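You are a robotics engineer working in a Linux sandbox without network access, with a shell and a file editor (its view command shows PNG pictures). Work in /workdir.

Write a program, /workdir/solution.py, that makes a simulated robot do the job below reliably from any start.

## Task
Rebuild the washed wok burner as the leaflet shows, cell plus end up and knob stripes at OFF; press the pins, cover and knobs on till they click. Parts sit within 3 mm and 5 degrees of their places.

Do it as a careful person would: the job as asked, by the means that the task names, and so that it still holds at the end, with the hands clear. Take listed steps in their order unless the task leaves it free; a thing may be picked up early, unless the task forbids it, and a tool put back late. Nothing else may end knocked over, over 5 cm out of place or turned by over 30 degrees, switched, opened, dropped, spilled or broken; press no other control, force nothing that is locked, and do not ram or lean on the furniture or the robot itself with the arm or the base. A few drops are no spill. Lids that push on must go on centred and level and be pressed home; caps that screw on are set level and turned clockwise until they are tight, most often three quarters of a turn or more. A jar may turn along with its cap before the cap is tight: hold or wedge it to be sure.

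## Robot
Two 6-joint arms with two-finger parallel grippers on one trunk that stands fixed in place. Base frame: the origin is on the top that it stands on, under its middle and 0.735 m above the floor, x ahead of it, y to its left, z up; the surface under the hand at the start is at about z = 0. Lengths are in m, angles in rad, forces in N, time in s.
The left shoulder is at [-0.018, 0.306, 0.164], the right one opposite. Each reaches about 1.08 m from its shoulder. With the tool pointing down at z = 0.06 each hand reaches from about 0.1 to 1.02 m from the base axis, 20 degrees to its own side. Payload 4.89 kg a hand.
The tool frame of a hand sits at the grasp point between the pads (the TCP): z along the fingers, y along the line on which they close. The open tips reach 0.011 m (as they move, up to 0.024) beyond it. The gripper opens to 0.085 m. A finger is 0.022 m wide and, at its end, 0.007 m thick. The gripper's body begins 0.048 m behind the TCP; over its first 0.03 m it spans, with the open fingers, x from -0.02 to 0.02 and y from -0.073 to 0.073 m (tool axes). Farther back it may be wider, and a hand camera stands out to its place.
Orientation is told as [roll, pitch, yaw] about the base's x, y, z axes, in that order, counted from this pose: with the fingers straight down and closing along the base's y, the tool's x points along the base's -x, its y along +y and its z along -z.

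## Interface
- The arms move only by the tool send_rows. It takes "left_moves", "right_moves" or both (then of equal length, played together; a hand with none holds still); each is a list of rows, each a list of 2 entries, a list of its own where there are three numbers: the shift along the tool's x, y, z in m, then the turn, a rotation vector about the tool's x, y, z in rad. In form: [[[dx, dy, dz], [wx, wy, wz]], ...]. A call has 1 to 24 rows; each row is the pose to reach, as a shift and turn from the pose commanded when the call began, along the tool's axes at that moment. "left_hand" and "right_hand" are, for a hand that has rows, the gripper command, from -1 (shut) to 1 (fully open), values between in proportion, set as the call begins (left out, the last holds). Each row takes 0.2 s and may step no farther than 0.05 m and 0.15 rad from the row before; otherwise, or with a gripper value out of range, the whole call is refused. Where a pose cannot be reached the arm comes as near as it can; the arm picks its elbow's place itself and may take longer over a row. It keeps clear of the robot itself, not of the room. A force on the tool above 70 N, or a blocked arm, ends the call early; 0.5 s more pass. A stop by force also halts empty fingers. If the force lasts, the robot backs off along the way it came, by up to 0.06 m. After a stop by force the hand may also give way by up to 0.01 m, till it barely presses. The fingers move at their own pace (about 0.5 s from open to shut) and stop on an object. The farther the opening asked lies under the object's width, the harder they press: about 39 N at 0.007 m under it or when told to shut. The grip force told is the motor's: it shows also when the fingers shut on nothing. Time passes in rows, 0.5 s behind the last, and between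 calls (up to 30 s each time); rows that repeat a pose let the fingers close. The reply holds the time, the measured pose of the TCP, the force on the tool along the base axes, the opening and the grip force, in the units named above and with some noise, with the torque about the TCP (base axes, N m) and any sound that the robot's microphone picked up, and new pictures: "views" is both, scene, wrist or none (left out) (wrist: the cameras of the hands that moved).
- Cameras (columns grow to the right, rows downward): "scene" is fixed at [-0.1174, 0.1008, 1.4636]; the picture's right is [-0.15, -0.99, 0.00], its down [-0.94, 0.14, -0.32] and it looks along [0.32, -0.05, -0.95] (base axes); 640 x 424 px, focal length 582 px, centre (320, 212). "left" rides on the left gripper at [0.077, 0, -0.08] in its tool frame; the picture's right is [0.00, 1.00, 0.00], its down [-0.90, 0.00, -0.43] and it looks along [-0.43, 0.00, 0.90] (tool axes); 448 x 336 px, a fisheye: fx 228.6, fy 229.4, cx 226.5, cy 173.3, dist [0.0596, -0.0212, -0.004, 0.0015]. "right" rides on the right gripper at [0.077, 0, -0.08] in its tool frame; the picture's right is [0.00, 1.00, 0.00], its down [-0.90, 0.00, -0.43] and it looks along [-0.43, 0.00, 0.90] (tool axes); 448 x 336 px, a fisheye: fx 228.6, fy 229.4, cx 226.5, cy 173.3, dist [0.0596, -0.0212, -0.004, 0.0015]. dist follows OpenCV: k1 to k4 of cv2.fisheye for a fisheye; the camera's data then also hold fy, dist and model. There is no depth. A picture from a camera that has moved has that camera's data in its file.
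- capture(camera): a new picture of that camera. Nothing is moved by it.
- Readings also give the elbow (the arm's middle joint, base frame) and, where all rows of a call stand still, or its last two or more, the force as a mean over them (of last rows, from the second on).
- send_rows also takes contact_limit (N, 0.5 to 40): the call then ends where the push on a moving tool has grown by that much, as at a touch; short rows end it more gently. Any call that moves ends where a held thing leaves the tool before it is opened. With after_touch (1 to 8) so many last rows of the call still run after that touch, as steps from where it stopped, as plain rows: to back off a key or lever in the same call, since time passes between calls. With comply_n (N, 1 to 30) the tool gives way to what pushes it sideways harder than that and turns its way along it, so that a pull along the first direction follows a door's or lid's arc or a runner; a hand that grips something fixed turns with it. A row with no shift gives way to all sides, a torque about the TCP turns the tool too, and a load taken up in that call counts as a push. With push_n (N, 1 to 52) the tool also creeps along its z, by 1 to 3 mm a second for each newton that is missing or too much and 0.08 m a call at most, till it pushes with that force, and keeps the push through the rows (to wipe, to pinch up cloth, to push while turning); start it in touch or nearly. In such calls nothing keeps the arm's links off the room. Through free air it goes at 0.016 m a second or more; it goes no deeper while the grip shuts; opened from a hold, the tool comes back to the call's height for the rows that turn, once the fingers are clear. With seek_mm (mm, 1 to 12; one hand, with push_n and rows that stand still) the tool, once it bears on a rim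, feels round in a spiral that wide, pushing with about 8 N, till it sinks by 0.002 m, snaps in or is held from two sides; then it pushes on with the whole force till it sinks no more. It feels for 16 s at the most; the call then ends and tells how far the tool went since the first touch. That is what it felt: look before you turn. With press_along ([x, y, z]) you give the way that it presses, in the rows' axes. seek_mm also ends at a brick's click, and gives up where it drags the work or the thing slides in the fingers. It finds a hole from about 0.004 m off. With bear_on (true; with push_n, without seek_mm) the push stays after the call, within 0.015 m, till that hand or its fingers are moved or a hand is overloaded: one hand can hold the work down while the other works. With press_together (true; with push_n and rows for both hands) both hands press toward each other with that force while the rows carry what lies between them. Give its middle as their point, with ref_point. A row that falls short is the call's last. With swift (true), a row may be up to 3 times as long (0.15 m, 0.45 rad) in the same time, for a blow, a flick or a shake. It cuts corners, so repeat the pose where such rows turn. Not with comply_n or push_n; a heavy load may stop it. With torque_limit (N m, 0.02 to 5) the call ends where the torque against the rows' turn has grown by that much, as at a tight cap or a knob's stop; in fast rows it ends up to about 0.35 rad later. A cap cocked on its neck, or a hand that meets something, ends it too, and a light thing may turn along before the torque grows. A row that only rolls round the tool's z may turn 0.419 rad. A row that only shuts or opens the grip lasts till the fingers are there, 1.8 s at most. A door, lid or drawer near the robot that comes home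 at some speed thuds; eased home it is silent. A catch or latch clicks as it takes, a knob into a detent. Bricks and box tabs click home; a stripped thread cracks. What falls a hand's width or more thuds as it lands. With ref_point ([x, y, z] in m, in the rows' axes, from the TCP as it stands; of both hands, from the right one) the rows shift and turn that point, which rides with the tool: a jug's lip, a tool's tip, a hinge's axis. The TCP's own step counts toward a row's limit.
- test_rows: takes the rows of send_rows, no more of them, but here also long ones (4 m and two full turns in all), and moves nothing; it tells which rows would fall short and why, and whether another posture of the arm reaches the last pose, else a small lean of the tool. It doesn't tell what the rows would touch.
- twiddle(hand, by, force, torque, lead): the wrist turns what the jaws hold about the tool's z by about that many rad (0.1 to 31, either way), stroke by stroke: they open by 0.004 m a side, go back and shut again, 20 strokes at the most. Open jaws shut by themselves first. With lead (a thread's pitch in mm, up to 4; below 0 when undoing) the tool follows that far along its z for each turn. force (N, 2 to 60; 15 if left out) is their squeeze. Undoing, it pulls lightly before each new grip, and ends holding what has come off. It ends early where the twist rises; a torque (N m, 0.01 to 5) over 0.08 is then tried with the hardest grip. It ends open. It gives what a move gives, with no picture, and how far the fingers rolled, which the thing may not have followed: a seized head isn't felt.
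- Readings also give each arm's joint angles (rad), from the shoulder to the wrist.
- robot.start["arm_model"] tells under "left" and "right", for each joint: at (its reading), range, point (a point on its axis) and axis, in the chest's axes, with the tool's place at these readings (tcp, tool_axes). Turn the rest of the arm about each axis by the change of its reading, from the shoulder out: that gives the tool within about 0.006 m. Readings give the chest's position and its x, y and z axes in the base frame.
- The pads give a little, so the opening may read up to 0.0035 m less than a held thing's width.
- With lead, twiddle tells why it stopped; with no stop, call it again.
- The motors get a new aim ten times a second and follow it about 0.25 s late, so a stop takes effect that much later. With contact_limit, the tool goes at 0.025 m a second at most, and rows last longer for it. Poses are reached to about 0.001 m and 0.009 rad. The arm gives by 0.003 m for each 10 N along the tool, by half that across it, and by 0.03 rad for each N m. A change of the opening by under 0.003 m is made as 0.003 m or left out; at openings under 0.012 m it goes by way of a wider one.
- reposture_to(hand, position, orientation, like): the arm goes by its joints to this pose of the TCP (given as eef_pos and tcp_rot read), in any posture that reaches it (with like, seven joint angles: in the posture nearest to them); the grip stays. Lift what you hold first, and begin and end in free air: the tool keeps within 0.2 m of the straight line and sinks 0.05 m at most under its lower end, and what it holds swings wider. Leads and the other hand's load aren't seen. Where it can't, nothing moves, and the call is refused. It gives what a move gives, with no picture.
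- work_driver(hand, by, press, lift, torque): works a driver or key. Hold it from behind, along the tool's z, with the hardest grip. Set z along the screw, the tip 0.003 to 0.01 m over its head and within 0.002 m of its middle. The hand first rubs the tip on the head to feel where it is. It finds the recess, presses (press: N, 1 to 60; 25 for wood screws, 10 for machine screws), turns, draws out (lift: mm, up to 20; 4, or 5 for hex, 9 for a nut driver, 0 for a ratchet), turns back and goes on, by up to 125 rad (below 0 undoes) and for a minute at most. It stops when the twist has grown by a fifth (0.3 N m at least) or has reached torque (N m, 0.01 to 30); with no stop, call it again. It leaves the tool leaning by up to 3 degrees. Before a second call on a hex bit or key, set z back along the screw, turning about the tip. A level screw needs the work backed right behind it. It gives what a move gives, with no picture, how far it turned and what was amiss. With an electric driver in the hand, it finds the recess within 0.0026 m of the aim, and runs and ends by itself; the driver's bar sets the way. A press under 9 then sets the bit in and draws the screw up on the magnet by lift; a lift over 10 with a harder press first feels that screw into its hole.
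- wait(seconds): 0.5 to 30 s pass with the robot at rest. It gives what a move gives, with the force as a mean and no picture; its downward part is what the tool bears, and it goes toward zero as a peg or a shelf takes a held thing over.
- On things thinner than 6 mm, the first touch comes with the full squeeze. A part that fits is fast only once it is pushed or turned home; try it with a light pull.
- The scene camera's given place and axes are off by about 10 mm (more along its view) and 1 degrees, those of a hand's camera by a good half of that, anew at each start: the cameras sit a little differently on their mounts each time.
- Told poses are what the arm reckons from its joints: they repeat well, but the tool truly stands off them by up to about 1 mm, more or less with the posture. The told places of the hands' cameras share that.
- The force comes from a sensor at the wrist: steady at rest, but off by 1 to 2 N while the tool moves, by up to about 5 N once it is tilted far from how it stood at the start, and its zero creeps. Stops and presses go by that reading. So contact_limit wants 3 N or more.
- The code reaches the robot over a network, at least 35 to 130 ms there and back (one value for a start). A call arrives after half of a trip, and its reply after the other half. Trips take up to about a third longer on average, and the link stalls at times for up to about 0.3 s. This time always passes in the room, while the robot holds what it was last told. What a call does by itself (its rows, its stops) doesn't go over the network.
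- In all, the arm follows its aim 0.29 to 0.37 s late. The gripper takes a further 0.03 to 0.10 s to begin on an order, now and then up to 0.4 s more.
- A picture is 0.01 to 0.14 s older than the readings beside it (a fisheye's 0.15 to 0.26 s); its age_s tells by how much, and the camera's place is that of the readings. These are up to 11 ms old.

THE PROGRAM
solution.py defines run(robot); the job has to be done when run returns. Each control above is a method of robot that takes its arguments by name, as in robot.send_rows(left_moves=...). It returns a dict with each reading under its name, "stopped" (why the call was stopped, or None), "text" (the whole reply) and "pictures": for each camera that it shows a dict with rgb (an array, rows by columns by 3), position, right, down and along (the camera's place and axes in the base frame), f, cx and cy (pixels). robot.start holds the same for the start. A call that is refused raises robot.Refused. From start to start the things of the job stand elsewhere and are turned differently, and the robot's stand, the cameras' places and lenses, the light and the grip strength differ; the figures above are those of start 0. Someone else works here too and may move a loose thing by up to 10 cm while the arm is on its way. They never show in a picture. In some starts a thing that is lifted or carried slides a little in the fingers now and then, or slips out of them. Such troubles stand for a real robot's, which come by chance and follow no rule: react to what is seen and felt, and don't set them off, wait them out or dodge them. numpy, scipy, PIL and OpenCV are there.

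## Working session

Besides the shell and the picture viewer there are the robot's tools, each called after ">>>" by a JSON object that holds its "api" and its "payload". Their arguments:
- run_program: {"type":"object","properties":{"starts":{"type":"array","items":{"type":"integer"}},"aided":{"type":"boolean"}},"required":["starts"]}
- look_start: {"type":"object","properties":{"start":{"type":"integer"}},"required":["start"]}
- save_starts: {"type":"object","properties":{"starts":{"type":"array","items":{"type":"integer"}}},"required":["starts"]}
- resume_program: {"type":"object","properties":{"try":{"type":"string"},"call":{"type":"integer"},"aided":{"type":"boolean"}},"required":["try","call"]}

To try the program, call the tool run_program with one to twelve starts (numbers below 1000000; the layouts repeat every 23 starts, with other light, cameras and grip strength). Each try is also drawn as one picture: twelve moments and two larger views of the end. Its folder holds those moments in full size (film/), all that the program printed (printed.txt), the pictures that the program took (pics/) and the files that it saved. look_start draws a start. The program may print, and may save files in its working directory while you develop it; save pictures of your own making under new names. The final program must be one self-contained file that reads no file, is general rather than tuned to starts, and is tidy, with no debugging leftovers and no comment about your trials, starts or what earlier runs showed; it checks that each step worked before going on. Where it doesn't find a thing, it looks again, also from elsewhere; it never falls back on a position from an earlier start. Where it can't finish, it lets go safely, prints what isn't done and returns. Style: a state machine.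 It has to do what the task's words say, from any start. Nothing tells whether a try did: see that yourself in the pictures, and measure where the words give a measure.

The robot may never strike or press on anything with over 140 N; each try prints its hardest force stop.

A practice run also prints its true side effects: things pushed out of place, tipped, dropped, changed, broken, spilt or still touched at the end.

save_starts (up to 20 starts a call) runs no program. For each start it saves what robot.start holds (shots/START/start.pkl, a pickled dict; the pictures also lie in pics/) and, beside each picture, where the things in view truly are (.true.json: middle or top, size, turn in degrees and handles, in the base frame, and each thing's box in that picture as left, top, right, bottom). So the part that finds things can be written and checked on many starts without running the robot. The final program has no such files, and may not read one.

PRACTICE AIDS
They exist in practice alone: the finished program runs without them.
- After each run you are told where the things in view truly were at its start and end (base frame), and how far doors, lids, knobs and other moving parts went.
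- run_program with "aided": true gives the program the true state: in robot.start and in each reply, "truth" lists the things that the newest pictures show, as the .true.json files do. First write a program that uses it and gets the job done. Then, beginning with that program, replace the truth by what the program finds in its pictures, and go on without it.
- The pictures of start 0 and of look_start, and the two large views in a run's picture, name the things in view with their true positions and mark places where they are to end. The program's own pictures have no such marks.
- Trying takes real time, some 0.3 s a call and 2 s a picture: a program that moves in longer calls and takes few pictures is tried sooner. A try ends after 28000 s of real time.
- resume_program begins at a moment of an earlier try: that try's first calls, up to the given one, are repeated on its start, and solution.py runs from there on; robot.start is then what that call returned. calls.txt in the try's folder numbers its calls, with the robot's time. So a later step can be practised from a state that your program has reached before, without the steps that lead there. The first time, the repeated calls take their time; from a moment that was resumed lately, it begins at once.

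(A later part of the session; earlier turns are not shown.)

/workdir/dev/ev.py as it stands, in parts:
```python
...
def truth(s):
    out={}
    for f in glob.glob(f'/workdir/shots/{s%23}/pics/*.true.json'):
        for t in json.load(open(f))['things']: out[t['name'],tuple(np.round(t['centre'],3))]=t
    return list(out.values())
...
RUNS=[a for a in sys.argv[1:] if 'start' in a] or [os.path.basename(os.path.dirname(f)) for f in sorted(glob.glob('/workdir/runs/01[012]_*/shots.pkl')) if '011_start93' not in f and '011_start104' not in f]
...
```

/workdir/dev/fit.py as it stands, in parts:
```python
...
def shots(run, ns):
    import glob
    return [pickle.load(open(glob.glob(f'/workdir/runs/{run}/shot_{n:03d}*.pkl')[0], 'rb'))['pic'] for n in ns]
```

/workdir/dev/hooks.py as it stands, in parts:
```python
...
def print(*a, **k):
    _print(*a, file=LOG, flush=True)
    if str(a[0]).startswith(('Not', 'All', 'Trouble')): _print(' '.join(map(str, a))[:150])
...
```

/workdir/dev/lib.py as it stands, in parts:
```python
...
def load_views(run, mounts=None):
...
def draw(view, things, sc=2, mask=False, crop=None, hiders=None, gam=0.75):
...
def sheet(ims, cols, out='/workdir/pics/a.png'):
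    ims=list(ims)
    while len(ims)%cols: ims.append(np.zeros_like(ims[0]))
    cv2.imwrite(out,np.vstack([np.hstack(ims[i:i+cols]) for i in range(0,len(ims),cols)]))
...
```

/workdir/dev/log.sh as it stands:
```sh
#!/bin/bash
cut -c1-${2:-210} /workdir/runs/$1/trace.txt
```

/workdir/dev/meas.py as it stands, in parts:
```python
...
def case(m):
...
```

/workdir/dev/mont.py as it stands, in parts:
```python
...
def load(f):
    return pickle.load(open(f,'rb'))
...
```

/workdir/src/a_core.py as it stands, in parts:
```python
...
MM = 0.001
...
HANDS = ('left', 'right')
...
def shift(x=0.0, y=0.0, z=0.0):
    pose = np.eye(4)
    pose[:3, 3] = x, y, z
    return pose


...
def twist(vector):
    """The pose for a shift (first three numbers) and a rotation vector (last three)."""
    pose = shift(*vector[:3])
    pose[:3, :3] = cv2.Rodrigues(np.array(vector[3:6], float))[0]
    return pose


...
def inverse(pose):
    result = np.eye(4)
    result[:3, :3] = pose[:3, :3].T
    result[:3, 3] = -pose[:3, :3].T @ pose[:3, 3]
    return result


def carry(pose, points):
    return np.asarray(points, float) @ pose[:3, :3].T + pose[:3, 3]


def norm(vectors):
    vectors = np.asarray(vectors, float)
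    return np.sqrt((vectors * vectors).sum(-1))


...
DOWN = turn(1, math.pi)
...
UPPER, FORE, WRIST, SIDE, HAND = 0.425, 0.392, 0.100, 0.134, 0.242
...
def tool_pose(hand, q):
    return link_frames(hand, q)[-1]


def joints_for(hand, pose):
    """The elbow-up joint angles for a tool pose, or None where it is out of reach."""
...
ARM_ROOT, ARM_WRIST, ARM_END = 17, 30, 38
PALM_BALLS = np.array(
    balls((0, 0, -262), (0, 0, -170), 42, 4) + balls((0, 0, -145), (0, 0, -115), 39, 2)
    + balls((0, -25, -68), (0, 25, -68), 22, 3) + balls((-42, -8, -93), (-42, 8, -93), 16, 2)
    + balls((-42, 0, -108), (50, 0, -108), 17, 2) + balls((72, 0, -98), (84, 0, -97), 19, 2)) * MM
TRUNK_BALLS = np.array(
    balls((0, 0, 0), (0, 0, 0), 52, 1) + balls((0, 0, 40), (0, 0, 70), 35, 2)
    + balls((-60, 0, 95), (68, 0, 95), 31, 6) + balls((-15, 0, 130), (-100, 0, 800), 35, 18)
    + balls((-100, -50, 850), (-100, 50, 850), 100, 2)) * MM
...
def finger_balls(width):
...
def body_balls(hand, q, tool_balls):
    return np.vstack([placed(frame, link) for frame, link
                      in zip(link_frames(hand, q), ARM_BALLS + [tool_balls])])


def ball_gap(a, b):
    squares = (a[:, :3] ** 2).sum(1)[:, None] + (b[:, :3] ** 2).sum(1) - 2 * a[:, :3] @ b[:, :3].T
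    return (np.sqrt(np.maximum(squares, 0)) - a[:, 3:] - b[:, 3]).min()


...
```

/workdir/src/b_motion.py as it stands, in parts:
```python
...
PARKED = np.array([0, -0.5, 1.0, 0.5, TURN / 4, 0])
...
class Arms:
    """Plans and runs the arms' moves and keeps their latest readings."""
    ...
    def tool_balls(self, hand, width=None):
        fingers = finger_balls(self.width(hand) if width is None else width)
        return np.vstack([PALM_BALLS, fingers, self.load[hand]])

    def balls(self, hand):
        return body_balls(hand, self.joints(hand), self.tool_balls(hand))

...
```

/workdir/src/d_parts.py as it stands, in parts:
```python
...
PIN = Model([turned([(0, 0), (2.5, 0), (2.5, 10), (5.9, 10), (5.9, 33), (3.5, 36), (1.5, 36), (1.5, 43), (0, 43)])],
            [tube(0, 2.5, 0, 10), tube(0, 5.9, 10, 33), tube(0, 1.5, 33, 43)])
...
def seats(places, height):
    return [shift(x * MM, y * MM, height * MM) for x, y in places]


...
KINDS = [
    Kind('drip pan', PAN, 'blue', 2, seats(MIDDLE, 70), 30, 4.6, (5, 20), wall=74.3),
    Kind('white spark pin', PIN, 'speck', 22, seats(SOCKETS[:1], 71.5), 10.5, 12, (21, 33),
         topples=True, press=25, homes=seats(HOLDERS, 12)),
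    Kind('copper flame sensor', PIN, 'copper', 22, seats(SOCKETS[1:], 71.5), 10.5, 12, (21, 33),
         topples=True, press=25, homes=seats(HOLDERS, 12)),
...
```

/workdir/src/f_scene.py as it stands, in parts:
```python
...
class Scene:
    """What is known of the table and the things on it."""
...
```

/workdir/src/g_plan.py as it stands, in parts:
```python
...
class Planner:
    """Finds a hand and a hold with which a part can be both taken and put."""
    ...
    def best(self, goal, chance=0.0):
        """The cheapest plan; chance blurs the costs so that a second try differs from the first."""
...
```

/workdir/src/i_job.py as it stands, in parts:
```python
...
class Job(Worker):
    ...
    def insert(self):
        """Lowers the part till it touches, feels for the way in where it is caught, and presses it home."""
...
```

View /workdir/runs/012_start10/film.png

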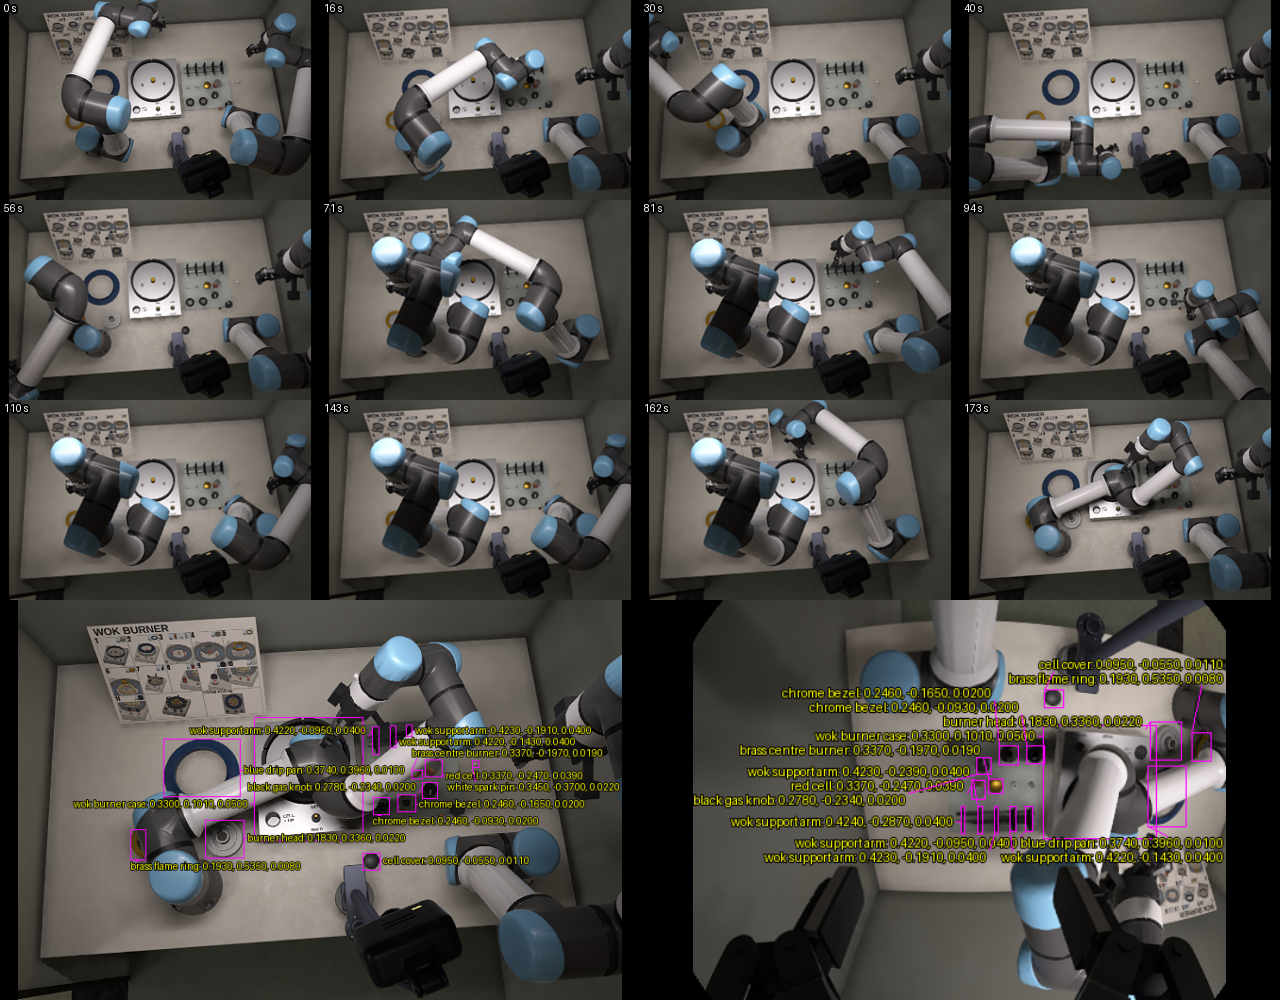

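```bash
cd /workdir; export OMP_NUM_THREADS=1 OPENBLAS_NUM_THREADS=1; cat > dev/t_x.py <<'E'
exec(open('/workdir/dev/ev.py').read())
def ahead(q): return UPPER*math.sin(q[1])+FORE*math.sin(q[1]+q[2])+WRIST*math.cos(q[1]+q[2]-q[3])
S=pickle.load(open(f'/workdir/runs/012_start10/shots.pkl','rb'))
q=S[12]['q']['left']; print(q,[round(ahead(x),3) for x in np.linspace(q,PARKED,11)])
for run,goal in (('012_start0',shift(0.196,0.298,0.055)@DOWN@twist([0,0,-0.0515,0,0,-1.309])),('012_start12',shift(0.192,0.285,0.055)@DOWN@twist([0,0,-0.0515,0,0,-1.309]))):
    S=pickle.load(open(f'/workdir/runs/{run}/shots.pkl','rb')); s=S[-1]
    g=joints_for('right',goal); tb=np.vstack([PALM_BALLS,finger_balls(0.06)])
    o=body_balls('left',s['q']['left'],tb)
    print(run,g)
    for q in np.linspace(s['q']['right'],g,8):
        b=body_balls('right',q,tb); print(round(ahead(q),3),round(ball_gap(b[4:],o),3),round(ball_gap(b[4:],TRUNK_BALLS),3),round(ball_gap(b[ARM_WRIST:],b[:ARM_ROOT]),3))
E
python3 dev/t_x.py; dev/log.sh 012_start1 200| sed -n '/Next: cell$/,$p' | head -70
```

```text
[-2.487 -0.262  2.096  1.363  1.443 -2.892] [0.358, 0.36, 0.355, 0.344, 0.325, 0.3, 0.268, 0.229, 0.186, 0.137, 0.084]
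012_start0 [ 1.199  0.651  1.322  1.973  1.571 -0.11 ]
0.585 0.217 0.155 0.297
0.606 0.186 0.144 0.298
0.627 0.154 0.131 0.299
0.647 0.123 0.118 0.3
0.666 0.092 0.103 0.302
0.684 0.063 0.089 0.303
0.702 0.037 0.074 0.304
0.718 0.011 0.057 0.305
012_start12 [ 1.198  0.621  1.373  1.994  1.571 -0.111]
0.496 0.268 0.191 0.268
0.528 0.235 0.179 0.28
0.559 0.199 0.164 0.289
0.59 0.162 0.148 0.295
0.62 0.123 0.13 0.298
0.649 0.083 0.109 0.3
0.678 0.044 0.087 0.302
0.705 0.007 0.065 0.304
Next: cell
    -- reach 583.8
    plan cell left 1.45
    hold [-0.      0.     -0.0717] [0.     0.     2.0944] 0.055
    [snap 98 left]
    hover [-0.   0.4 -0. ] 0.6942
    -- take 587.0
    down None [-0.0855 -0.0326 -0.497 ] [ 0.  -0.7 -0.5]
    [snap 99 left]
    grip 0.0328 [ 0.5 -0.2  0.3] 26.9
    lift 0.0328 [ 0.5 -0.5 -2.3] [0.09, 0.07, -0.02] None | 
    [snap 100 left]
    -- bring 593.7
    [snap 101 left]
    held 0.6427 0.6398 [ 0.3 -1.  -1. ] [0.   0.01 0.  ]
    aim held [ 0.18 -0.54 -0.06] [0.004 0.009 0.   ] case [-0.25 -0.27  0.39] [ 0.     -0.0009  0.0012] 0.8
    [snap 102 left]
    held 0.6261 0.4754 [-2.   8.   1.2] [ 0.13 -0.07  0.  ]
    aim held [-0.1  -0.06 -0.34] [-0.002  0.003  0.   ] case [-0.38 -0.01  0.37] [-0.     -0.0007  0.0014] 0.85
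    -- insert 600.6
    in [ 0.64 -0.17 11.04] [ 0.8 -0.1 -1.2] 0.0328 None | left hand out of reach, approached as far as the arm can: row 20 (row 20: the arm would meet the robot's body; short by 0.003 m and 0.0 rad)
    push [ 0.44 -0.07  0.14] [ 0.6  0.  -1.2] 0.0328 None | left hand out of reach, approached as far as the arm can: row 1, 3 (row 1: the arm would meet the robot's body; short by 0.0 m and 0.0 rad)
    -- release 619.2
    open 0.0407 [0.6 0.1 0. ] None | 
    -- check 622.4
    [snap 103 left]
    check [ 0.27 -0.43 -0.37] [ 0.001 -0.    -0.001] 0.5313
    -- choose 624.1
Next: cell cover
    -- reach 624.1
    plan cell cover left 1.74
    hold [-0.      0.     -0.0294] [0.     0.     2.0944] 0.065
    [snap 104 left]
    hover [-0.3  0.6  0. ] 0.7595
    -- take 631.0
    down None [ 0.2618  0.5377 -0.507 ] [ 0.6 -0.1 -0.1]
    [snap 105 left]
    grip 0.0428 [ 0.4 -0.4 -0.2] 26.3
    lift 0.0428 [ 0.3 -0.5 -0.8] [0.07, 0.04, -0.02] None | 
    [snap 106 left]
    -- bring 638.0
    [snap 107 left]
    held 0.7185 0.5416 [ 0.4 -1.6  0.9] [-0.36  0.21  0.  ]
    aim held [ 0.04 -0.29 -0.24] [ 0.005 -0.003  0.   ] case [-0.23 -0.08  0.34] [ 0.0004 -0.0018  0.0014] 0.85
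    [snap 108 left]
    held 0.6755 0.5373 [ 0.3 -0.4  1.6] [-0.32  0.18  0.  ]
    aim held [ 0.13 -0.   -0.2 ] [ 0.003 -0.002 -0.   ] case [-0.27  0.05  0.56] [ 0.0005 -0.0011  0.0013] 0.81
    -- insert 646.2
    in [-0.05  0.41 11.33] [ 0.8 -0.5 -0.3] 0.0428 None | left hand out of reach, approached as far as the arm can: row 6 (row 6: the arm would meet the robot's body; short by 0.004 m and 0.0 rad)
    push [-0.15  0.31  5.63] [ 0.4 -0.4 -0.4] 0.0428 None | left hand out of reach, approached as far as the arm can: row 1, 3 (row 1: the arm would meet the robot's body; short by 0.0 m and 0.0 rad)
Trouble with the cell cover: it did not go in
    -- recover 661.9
    recover 0.0428 None | 
    [snap 109 left]
    -- bring 664.8
    [snap 110 left]
    held 0.6838 0.5054 [ 0.2 -1.3  1.2] [-0.37  0.21  0.  ]
    aim held [-0.26 -0.1  -0.07] [ 0.004 -0.001  0.   ] case [-0.33 -0.18  0.29] [ 0.0003 -0.0012  0.0013] 0.84
    [snap 111 left]
    held 0.7 0.6477 [ 0.6 -0.8  1. ] [-0.28  0.16  0.  ]
    aim held [0.17 0.15 0.13] [ 0.001 -0.     0.   ] case [-0.15  0.06  0.55] [ 0.0004 -0.001   0.0016] 0.8
    -- insert 667.7
    in [ 0.84 -0.04 18.41] [ 0.4 -0.6 -0.1] 0.0428 None | left hand out of reach, approached as far as the arm can: row 2 (row 2: the arm would meet the robot's body; short by 0.003 m and 0.0 rad)
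    push [ 0.84 -0.04 18.41] [ 0.6 -0.8 -0.3] 0.0428 None | left hand out of reach, approached as far as the arm can: row 1, 2, 3 (row 1: the arm would meet the robot's body; short by 0.0 m and 0.0 ra
Trouble with the cell cover: it did not go in
    -- recover 682.6
    recover 0.0428 None | 
    [snap 112 left]
    -- bring 685.7
    [snap 113 left]
```

View /workdir/runs/012_start0/film.png

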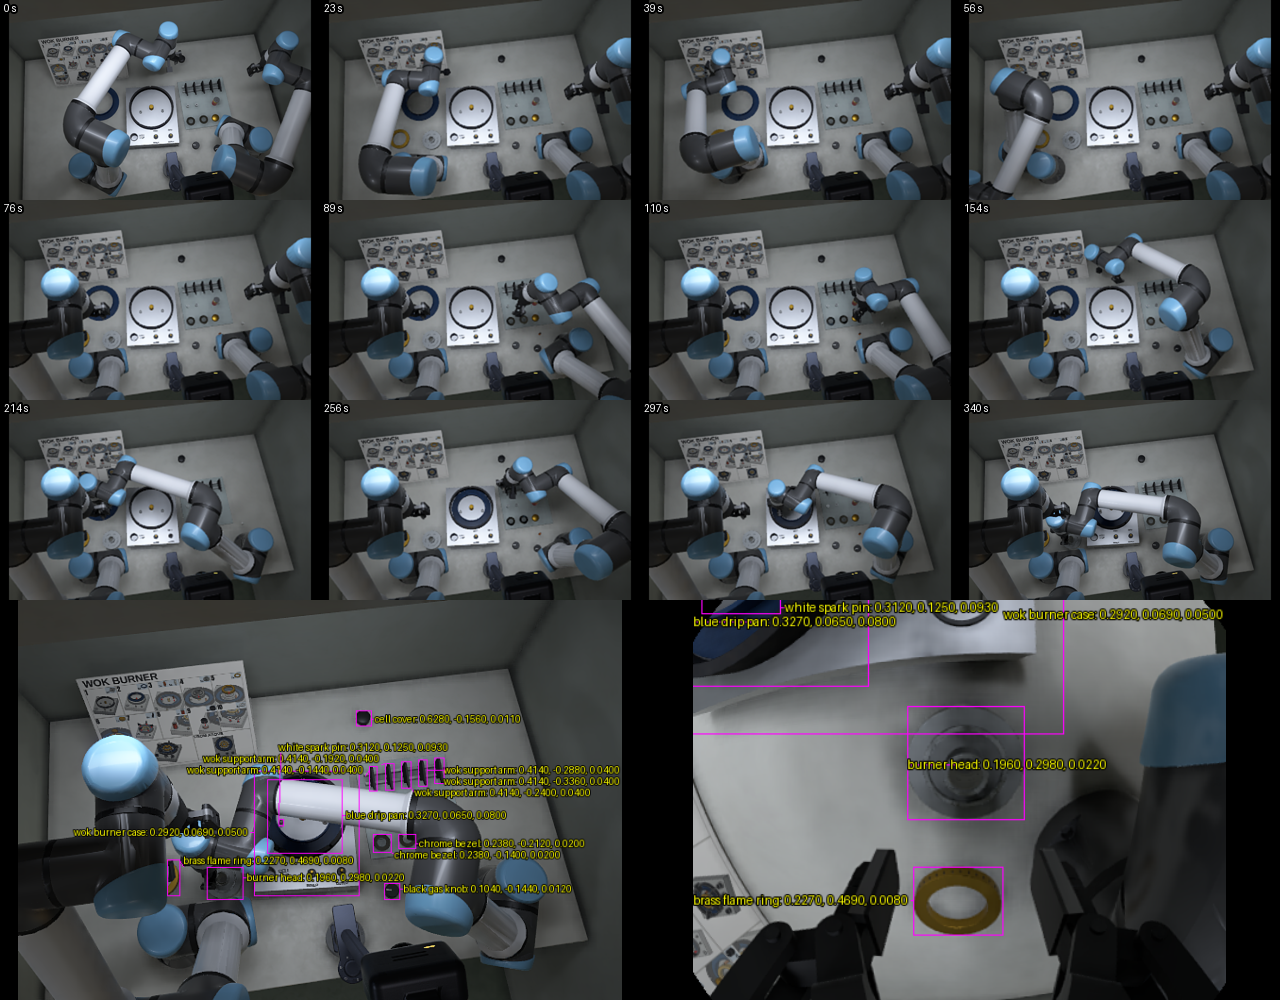

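```bash
cd /workdir; export OMP_NUM_THREADS=1 OPENBLAS_NUM_THREADS=1; cat >> dev/ev.py <<'E'
class FakeRobot:
    class Refused(Exception): pass
    def __init__(s,q,w=None):
        s.start={'t':0,'text':'','stopped':None}
        for h in HANDS:
            T=tool_pose(h,q[h]); s.start[h+'_eef_pos']=T[:3,3]; s.start[h+'_tcp_rot']=Rotation.from_matrix((T@inverse(DOWN))[:3,:3]).as_euler('xyz')
            s.start[h+'_joint angles']=np.insert(q[h],2,0); s.start[h+'_width']=w[h] if w else 0.085
def snaps(run): return pickle.load(open(f'/workdir/runs/{run}/shots.pkl','rb'))
def scene_at(s,S=None):
    S=S or Scene(TRUNK_BALLS); S.mounts.update(s['mounts']); S.case,S.mat,S.leaflet=s['case'],s['mat'],s['leaflet']; S.right,S.left,S.far=s['walls']
    for p,(pose,seat) in zip(S.parts,s['parts']): p.pose,p.seat=pose,seat
    return S
def things_of(s):
    t=s.get('truth') or []
    return t['things'] if isinstance(t,dict) else t
E
cat > dev/t_x.py <<'E'
exec(open('/workdir/dev/ev.py').read())
VERB=True
def pairs(a,b):
    d=norm(a[:,None,:3]-b[None,:,:3])-a[:,3:]-b[:,3]; i,j=np.unravel_index(d.argmin(),d.shape); return round(d.min(),4),i,j
s=snaps('012_start0')[-1]; S=scene_at(s); A=Arms(FakeRobot(s['q'],s['w'])); part=S.parts[3]
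plan=Planner(A,S,part).best(S.case@part.kind.seats[0])
for z in (0,0.055,0.085):
    q=joints_for('right',shift(z=z)@part.pose@plan.hold); b=body_balls('right',q,A.tool_balls('right'))
    print(q,pairs(b,A.balls('left')),pairs(b,TRUNK_BALLS))
for s in snaps('012_start1')[100:]:
    q=s['q']['left']; b=body_balls('left',q,np.vstack([PALM_BALLS,finger_balls(s['w']['left'])]))
    print(s['pose'][:3,3],q,pairs(b[ARM_WRIST:],b[:ARM_ROOT]),pairs(b[4:],TRUNK_BALLS))
E
python3 dev/t_x.py
```

```text
    plan burner head right 1.9
[ 1.198  0.71   1.374  2.085  1.571 -0.141] (np.float64(0.0189), np.int64(89), np.int64(6)) (np.float64(0.0451), np.int64(20), np.int64(18))
[ 1.198  0.652  1.321  1.973  1.571 -0.141] (np.float64(-0.0019), np.int64(88), np.int64(6)) (np.float64(0.0569), np.int64(20), np.int64(18))
[ 1.198  0.625  1.284  1.909  1.571 -0.141] (np.float64(0.0013), np.int64(88), np.int64(6)) (np.float64(0.0634), np.int64(20), np.int64(18))
[ 0.365 -0.192  0.134] [ 0.911  0.52   1.461  1.981  1.573 -1.154] (np.float64(0.3017), np.int64(4), np.int64(16)) (np.float64(0.122), np.int64(16), np.int64(19))
[0.193 0.265 0.178] [ 0.136 -0.929  2.496  1.571  1.564 -1.22 ] (np.float64(0.0514), np.int64(97), np.int64(7)) (np.float64(0.1739), np.int64(3), np.int64(10))
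[0.191 0.265 0.15 ] [ 0.14  -0.941  2.573  1.642  1.567 -1.216] (np.float64(0.04), np.int64(97), np.int64(7)) (np.float64(0.1739), np.int64(3), np.int64(10))
[0.192 0.265 0.145] [ 0.157 -0.918  2.581  1.67   1.576 -1.187] (np.float64(0.0222), np.int64(97), np.int64(7)) (np.float64(0.1737), np.int64(3), np.int64(10))
[ 0.402 -0.345  0.086] [ 0.984  0.929  0.881  1.831  1.552 -1.1  ] (np.float64(0.3145), np.int64(4), np.int64(16)) (np.float64(0.0929), np.int64(16), np.int64(16))
[ 0.402 -0.344  0.03 ] [ 0.984  0.981  0.929  1.922  1.555 -1.089] (np.float64(0.3136), np.int64(4), np.int64(16)) (np.float64(0.0943), np.int64(11), np.int64(14))
[ 0.403 -0.344  0.085] [ 0.984  0.935  0.869  1.817  1.555 -1.098] (np.float64(0.3147), np.int64(4), np.int64(16)) (np.float64(0.0932), np.int64(16), np.int64(16))
[0.192 0.264 0.155] [ 0.152 -0.915  2.552  1.637  1.571 -1.199] (np.float64(0.0414), np.int64(97), np.int64(7)) (np.float64(0.1738), np.int64(3), np.int64(10))
[0.191 0.265 0.126] [ 0.148 -0.908  2.627  1.719  1.571 -1.203] (np.float64(0.0357), np.int64(97), np.int64(7)) (np.float64(0.1738), np.int64(3), np.int64(10))
[0.191 0.265 0.111] [ 0.134 -0.909  2.665  1.759  1.564 -1.216] (np.float64(0.0308), np.int64(98), np.int64(7)) (np.float64(0.174), np.int64(3), np.int64(10))
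[0.192 0.265 0.154] [ 0.131 -0.925  2.555  1.627  1.56  -1.22 ] (np.float64(0.038), np.int64(97), np.int64(7)) (np.float64(0.174), np.int64(3), np.int64(10))
[0.191 0.264 0.126] [ 0.14  -0.922  2.628  1.712  1.564 -1.213] (np.float64(0.0338), np.int64(97), np.int64(7)) (np.float64(0.1739), np.int64(3), np.int64(10))
[0.192 0.265 0.124] [ 0.122 -0.929  2.637  1.717  1.555 -1.22 ] (np.float64(0.032), np.int64(98), np.int64(7)) (np.float64(0.1742), np.int64(3), np.int64(10))
[0.192 0.266 0.155] [ 0.131 -0.935  2.557  1.627  1.564 -1.22 ] (np.float64(0.0375), np.int64(97), np.int64(7)) (np.float64(0.174), np.int64(3), np.int64(10))
[0.191 0.265 0.125] [ 0.124 -0.93   2.634  1.71   1.555 -1.227] (np.float64(0.0316), np.int64(97), np.int64(7)) (np.float64(0.1741), np.int64(3), np.int64(10))
[0.191 0.265 0.125] [ 0.124 -0.93   2.632  1.709  1.555 -1.227] (np.float64(0.0319), np.int64(97), np.int64(7)) (np.float64(0.1741), np.int64(3), np.int64(10))
[0.191 0.265 0.154] [ 0.124 -0.944  2.56   1.627  1.555 -1.227] (np.float64(0.0363), np.int64(97), np.int64(7)) (np.float64(0.1741), np.int64(3), np.int64(10))
[0.191 0.266 0.127] [ 0.117 -0.941  2.632  1.702  1.555 -1.234] (np.float64(0.0305), np.int64(97), np.int64(7)) (np.float64(0.1742), np.int64(3), np.int64(10))
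[0.192 0.266 0.127] [ 0.117 -0.941  2.63   1.7    1.555 -1.234] (np.float64(0.0306), np.int64(97), np.int64(7)) (np.float64(0.1742), np.int64(3), np.int64(10))
[0.191 0.265 0.154] [ 0.119 -0.944  2.56   1.623  1.552 -1.234] (np.float64(0.0353), np.int64(97), np.int64(7)) (np.float64(0.1742), np.int64(3), np.int64(10))
[0.191 0.265 0.13 ] [ 0.122 -0.939  2.623  1.695  1.555 -1.229] (np.float64(0.0314), np.int64(97), np.int64(7)) (np.float64(0.1742), np.int64(3), np.int64(10))
[0.191 0.265 0.153] [ 0.122 -0.948  2.564  1.627  1.555 -1.229] (np.float64(0.0349), np.int64(97), np.int64(7)) (np.float64(0.1742), np.int64(3), np.int64(10))
[0.191 0.265 0.135] [ 0.108 -0.948  2.611  1.672  1.546 -1.243] (np.float64(0.0297), np.int64(97), np.int64(7)) (np.float64(0.1744), np.int64(3), np.int64(10))
[0.192 0.265 0.154] [ 0.124 -0.944  2.562  1.628  1.557 -1.229] (np.float64(0.0358), np.int64(97), np.int64(7)) (np.float64(0.1741), np.int64(3), np.int64(10))
[0.191 0.265 0.131] [ 0.124 -0.937  2.62   1.695  1.557 -1.229] (np.float64(0.0323), np.int64(97), np.int64(7)) (np.float64(0.1741), np.int64(3), np.int64(10))
[0.191 0.265 0.153] [ 0.105 -0.951  2.562  1.616  1.546 -1.248] (np.float64(0.0331), np.int64(97), np.int64(7)) (np.float64(0.1745), np.int64(3), np.int64(10))
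[0.191 0.266 0.127] [ 0.122 -0.935  2.628  1.703  1.557 -1.229] (np.float64(0.0318), np.int64(97), np.int64(7)) (np.float64(0.1742), np.int64(3), np.int64(10))
[0.191 0.266 0.127] [ 0.122 -0.935  2.628  1.703  1.557 -1.229] (np.float64(0.0318), np.int64(97), np.int64(7)) (np.float64(0.1742), np.int64(3), np.int64(10))
[0.191 0.266 0.153] [ 0.108 -0.956  2.567  1.621  1.548 -1.243] (np.float64(0.0325), np.int64(97), np.int64(7)) (np.float64(0.1744), np.int64(3), np.int64(10))
[0.191 0.265 0.129] [ 0.124 -0.939  2.625  1.693  1.557 -1.229] (np.float64(0.0305), np.int64(97), np.int64(7)) (np.float64(0.1741), np.int64(3), np.int64(10))
```

```bash
cd /workdir; export OMP_NUM_THREADS=1 OPENBLAS_NUM_THREADS=1; cat > dev/t_x.py <<'E'
exec(open('/workdir/dev/ev.py').read())
ims=[]
for run in ['012_start%d'%k for k in (0,1,4,6,12)]:
    V,m=load_views(run); 
    for v in V:
        s=v.info
        if s['held'] in (1,2) and s['notes']:
            m.update(s['mounts']); name,pose=s['notes'][0]
            c=carry(s['pose'],[0,0,0.02])
            ims.append(draw(v,[],4,crop=(c,330)) if len(ims)%2==0 else draw(v,[(PIN,pose)],4,crop=(c,330)))
sheet(ims[:24],4)
E
python3 dev/t_x.py
```

```text
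(no output)
```

View /workdir/pics/a.png

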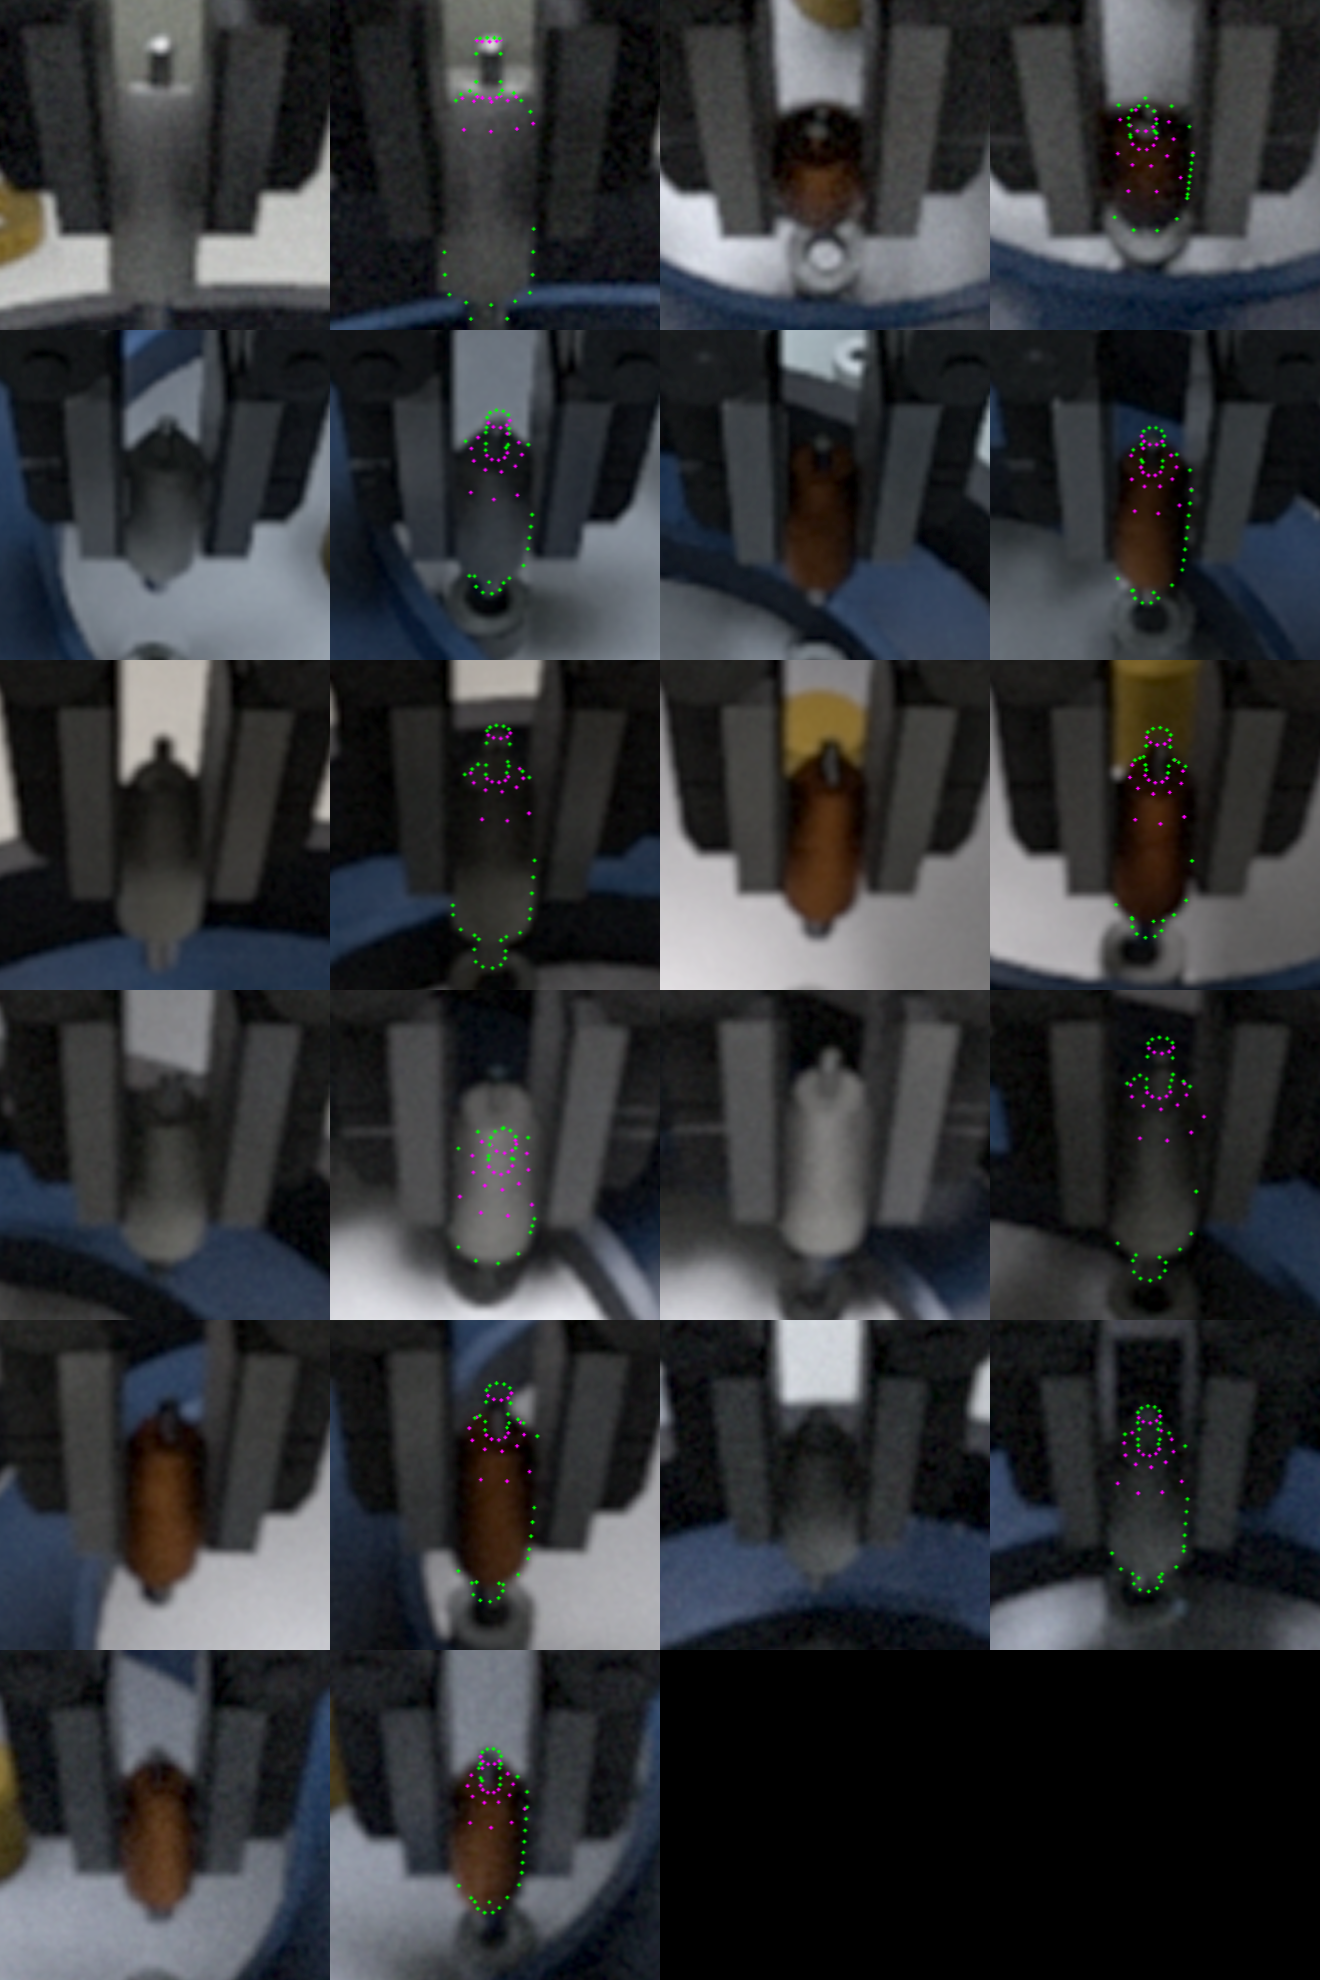

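```bash
cd /workdir; export OMP_NUM_THREADS=1 OPENBLAS_NUM_THREADS=1; cat > dev/t_slide.py <<'E'
exec(open('/workdir/dev/ev.py').read())
NAMES={'drip pan':'pan','white spark pin':'white','copper flame sensor':'copper','burner head':'head','flame ring':'ring','centre burner':'centre','support arm':'arm','cell':'red','cell cover':'cover','bezel':'bezel','knob':'knob'}
KN=[k for k in KINDS for _ in k.seats]
for run in RUNS:
    S=snaps(run); cur=None; seq=[]
    def flush():
        if len(seq)>1:
            d=np.array([x[1] for x in seq]); tl=[x[2] for x in seq]
            if np.abs(d-d[0]).max()>1.9 or max(tl)-min(tl)>1: print(run,KN[cur].name,[(x[0],x[1].round(1).tolist(),x[2],x[3]) for x in seq])
    for i,s in enumerate(S):
        if s['held']!=cur: flush(); cur=s['held']; seq=[]
        if cur is None or cur is False: continue
        T=[t for t in things_of(s) if NAMES[KN[cur].name] in t['name'] and norm(t['centre']-s['pose'][:3,3])<0.12]
        if T:
            t=min(T,key=lambda t:norm(t['centre']-s['pose'][:3,3])); seq.append((i,carry(inverse(s['pose']),t['centre'])/MM,t['tilt'],s['state'][:3]))
    flush()
print([t for t in truth(0) if 'pin' in t['name']])
E
python3 dev/t_slide.py $(ls runs | grep 012_); for s in 3 13; do dev/log.sh 012_start$s 260| grep -B8 -A22 "held thing left" | grep -v "^    [a-z ]* -\?[0-9.]* \[.*\] [0-9.]* $"; done
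```

```text
012_start1 flame ring [(58, [-4.4, -43.5, 24.9], 0, 'tak'), (59, [-3.9, -43.5, 24.4], 0, 'bri'), (60, [-4.0, -43.0, 24.8], 2, 'bri')]
012_start13 drip pan [(31, [-1.8, -73.9, 19.9], 0, 'tak'), (32, [-0.9, -73.5, 27.2], 2, 'bri'), (33, [-0.5, -73.4, 27.4], 0, 'bri')]
012_start13 centre burner [(72, [0.3, -0.5, 20.6], 0, 'tak'), (73, [0.2, 0.4, 20.3], 2, 'bri'), (74, [0.8, 0.1, 20.5], 1, 'bri')]
012_start13 support arm [(84, [16.2, -0.1, 27.9], 0, 'tak'), (85, [16.8, 0.1, 29.3], 3, 'bri'), (86, [16.4, -0.5, 29.1], 3, 'bri')]
012_start13 knob [(155, [-18.4, 76.2, 69.8], 0, 'bri'), (156, [-20.6, 75.3, 44.3], 0, 'bri')]
012_start3 flame ring [(60, [-9.7, -42.2, 29.9], 12, 'tak'), (61, [-10.5, -42.4, 27.7], 12, 'bri'), (62, [-10.4, -42.3, 27.7], 2, 'bri')]
012_start4 support arm [(88, [17.0, -0.1, 26.8], 0, 'tak'), (89, [16.3, -0.0, 27.6], 1, 'bri'), (90, [16.1, -0.2, 26.9], 0, 'bri'), (91, [16.1, -0.6, 27.6], 25, 'rec'), (92, [16.1, 0.1, 27.3], 23, 'bri'), (93, [16.4, -0.3, 27.0], 23, 'bri'), (94, [16.2, -0.2, 26.6], 24, 'rec'), (95, [16.0, -0.3, 26.7], 23, 'bri'), (96, [15.9, -0.4, 27.0], 23, 'bri'), (97, [15.8, -0.5, 27.1], 22, 'rec'), (98, [16.3, -0.1, 27.1], 22, 'bri'), (99, [16.2, -0.2, 27.6], 22, 'bri'), (100, [14.6, 0.0, 30.8], 7, 'rec'), (101, [14.2, 0.1, 30.6], 7, 'bri'), (102, [14.0, -0.2, 30.9], 7, 'bri'), (103, [14.2, -0.6, 31.1], 5, 'rec'), (104, [13.6, -0.8, 30.4], 5, 'bri'), (105, [14.2, -0.4, 30.9], 5, 'bri'), (106, [13.8, -0.1, 30.7], 5, 'rec'), (107, [14.2, -0.1, 30.8], 4, 'bri'), (108, [14.2, -0.6, 31.0], 4, 'bri'), (109, [13.7, 0.2, 31.8], 4, 'rec'), (110, [13.7, -0.9, 31.5], 3, 'bri'), (111, [13.6, -0.6, 31.0], 3, 'bri'), (112, [13.8, -0.2, 31.1], 2, 'rec'), (113, [13.2, -1.1, 31.1], 2, 'bri'), (114, [13.6, -0.6, 31.4], 2, 'bri')]
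012_start6 white spark pin [(39, [0.8, 0.4, 24.8], 1, 'tak'), (40, [1.9, 0.1, 24.8], 0, 'bri'), (41, [1.2, 0.7, 24.9], 19, 'bri'), (42, [0.7, -0.1, 22.8], 22, 'rec'), (43, [1.7, 0.1, 23.1], 21, 'bri'), (44, [1.4, 0.6, 22.9], 2, 'bri')]
012_start6 support arm [(72, [17.8, -0.8, 27.9], 0, 'tak'), (73, [17.1, -0.2, 27.9], 0, 'bri'), (74, [17.4, -0.8, 28.3], 9, 'bri')]
012_start6 knob [(126, [-0.7, 0.2, 20.6], 0, 'tak'), (127, [-0.3, -0.1, 19.8], 1, 'bri'), (128, [-0.4, -0.3, 20.3], 2, 'bri')]
012_start6 knob [(132, [-0.7, -0.3, 21.1], 1, 'tak'), (133, [62.0, 18.3, 88.7], 0, 'bri'), (134, [68.0, 18.0, 60.5], 0, 'bri')]
012_start7 knob [(127, [-21.8, 77.1, 69.7], 0, 'bri'), (128, [-25.5, 75.1, 50.1], 0, 'bri')]
012_start8 centre burner [(62, [1.2, 1.1, 20.8], 1, 'tak'), (63, [0.8, 0.6, 20.6], 1, 'bri'), (64, [1.0, 0.9, 20.5], 25, 'bri')]
012_start8 support arm [(86, [17.3, 0.1, 27.1], 0, 'tak'), (87, [18.3, -0.0, 27.7], 0, 'bri'), (88, [19.1, 0.3, 27.4], 4, 'bri')]
012_start8 support arm [(92, [17.1, -0.4, 27.7], 0, 'tak'), (93, [17.2, 0.9, 26.8], 0, 'bri'), (94, [16.5, 0.4, 26.7], 18, 'bri')]
012_start8 knob [(129, [48.5, -67.5, 64.7], 0, 'bri'), (130, [42.3, -66.6, 37.7], 0, 'bri')]
012_start9 knob [(133, [21.2, -77.5, 70.3], 0, 'bri'), (134, [9.5, -77.1, 44.3], 0, 'bri')]
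[{'name': 'white spark pin', 'centre': [0.186, -0.42, 0.022], 'size': [0.012, 0.012, 0.043], 'yaw': -110.0, 'tilt': 0, 'foot_top_z': [0.0, 0.043], 'box': [3, -21, 33, 9]}]
    plan centre burner left 0.97
    hold [-0.      0.     -0.0318] [0.    0.    1.309] 0.062
    [snap 64 left]
    hover [-2.6  1.1 -0. ] 0.7833
    -- take 402.1
    down None [-0.2074  0.3118  0.361 ] [-0.4 -0.1  0.5]
    [snap 65 left]
    grip 0.0391 [-0.9 -0.8  0.5] 25.4
Trouble with the centre burner: the hand was stopped: stopped in row 5 (left hand): the held thing left the tool; the commanded pose is now the measured one
    -- recover 408.5
    recover 0.0 None | 
    [snap 66 left]
    -- choose 409.8
    -- search 409.8
    look left [ 0.45 -0.31  0.1 ] 5.83 76.0
    [snap 67 left]
    look left [ 0.31 -0.35  0.1 ] 2.85 48.1
    [snap 68 left]
    look left [ 0.41 -0.41  0.1 ] 1.46 33.2
    [snap 69 left]
    centre burner 0.83 [ 400. -331.   18.] 0.0 TAKEN
    -- reach 418.4
    plan centre burner left 1.42
    hold [-0.     -0.     -0.0318] [-0.      0.     -0.7854] 0.062
    [snap 70 left]
--
    plan support arm right 1.98
    hold [-0.017   0.     -0.0667] [0. 0. 0.] 0.028
    [snap 88 right]
    hover [ 0.2  1.9 -0. ] 0.7637
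    -- take 515.1
    down None [ 0.4866  0.2115 -0.111 ] [-0.1 -0.5  1.3]
    [snap 89 right]
    grip 0.0061 [-0.6 -0.7  0.8] 25.4
Trouble with the support arm: the hand was stopped: stopped in row 5 (right hand): the held thing left the tool; the commanded pose is now the measured one
    -- recover 521.8
    recover 0.0 None | 
    [snap 90 right]
    -- choose 523.1
    -- search 523.1
    look right [ 0.48 -0.36  0.12] 7.2 77.0
    [snap 91 right]
    look right [ 0.43 -0.39  0.1 ] 2.86 46.1
    [snap 92 right]
    look right [ 0.57 -0.42  0.12] 1.91 29.2
    [snap 93 right]
    support arm 0.73 [ 495. -301.   40.] 0.0 TAKEN
    plan centre burner left 0.98
    hold [-0.     -0.     -0.0318] [-0.     0.    -1.309] 0.062
    [snap 64 left]
    hover [-0.2  1.2  0. ] 0.6821
    -- take 420.9
    down None [ 0.9645  0.1948 -0.1138] [-0.4 -0.2  0.4]
    [snap 65 left]
    grip 0.0396 [-0.4  0.2  0.8] 37.9
Trouble with the centre burner: the hand was stopped: stopped in row 5 (left hand): the held thing left the tool; the commanded pose is now the measured one
    -- recover 428.1
    recover 0.0 None | 
    [snap 66 left]
    -- choose 429.5
    -- search 429.5
    look left [ 0.36 -0.1   0.13] 6.97 81.0
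    [snap 67 left]
    look left [ 0.36 -0.21  0.13] 3.78 51.1
    [snap 68 left]
    look left [ 0.27 -0.02  0.11] 1.28 33.7
    [snap 69 left]
    centre burner 0.78 [ 322. -142.   19.] 0.02 TAKEN
    support arm 0.78 [ 413. -140.   40.] 0.0 TAKEN
```

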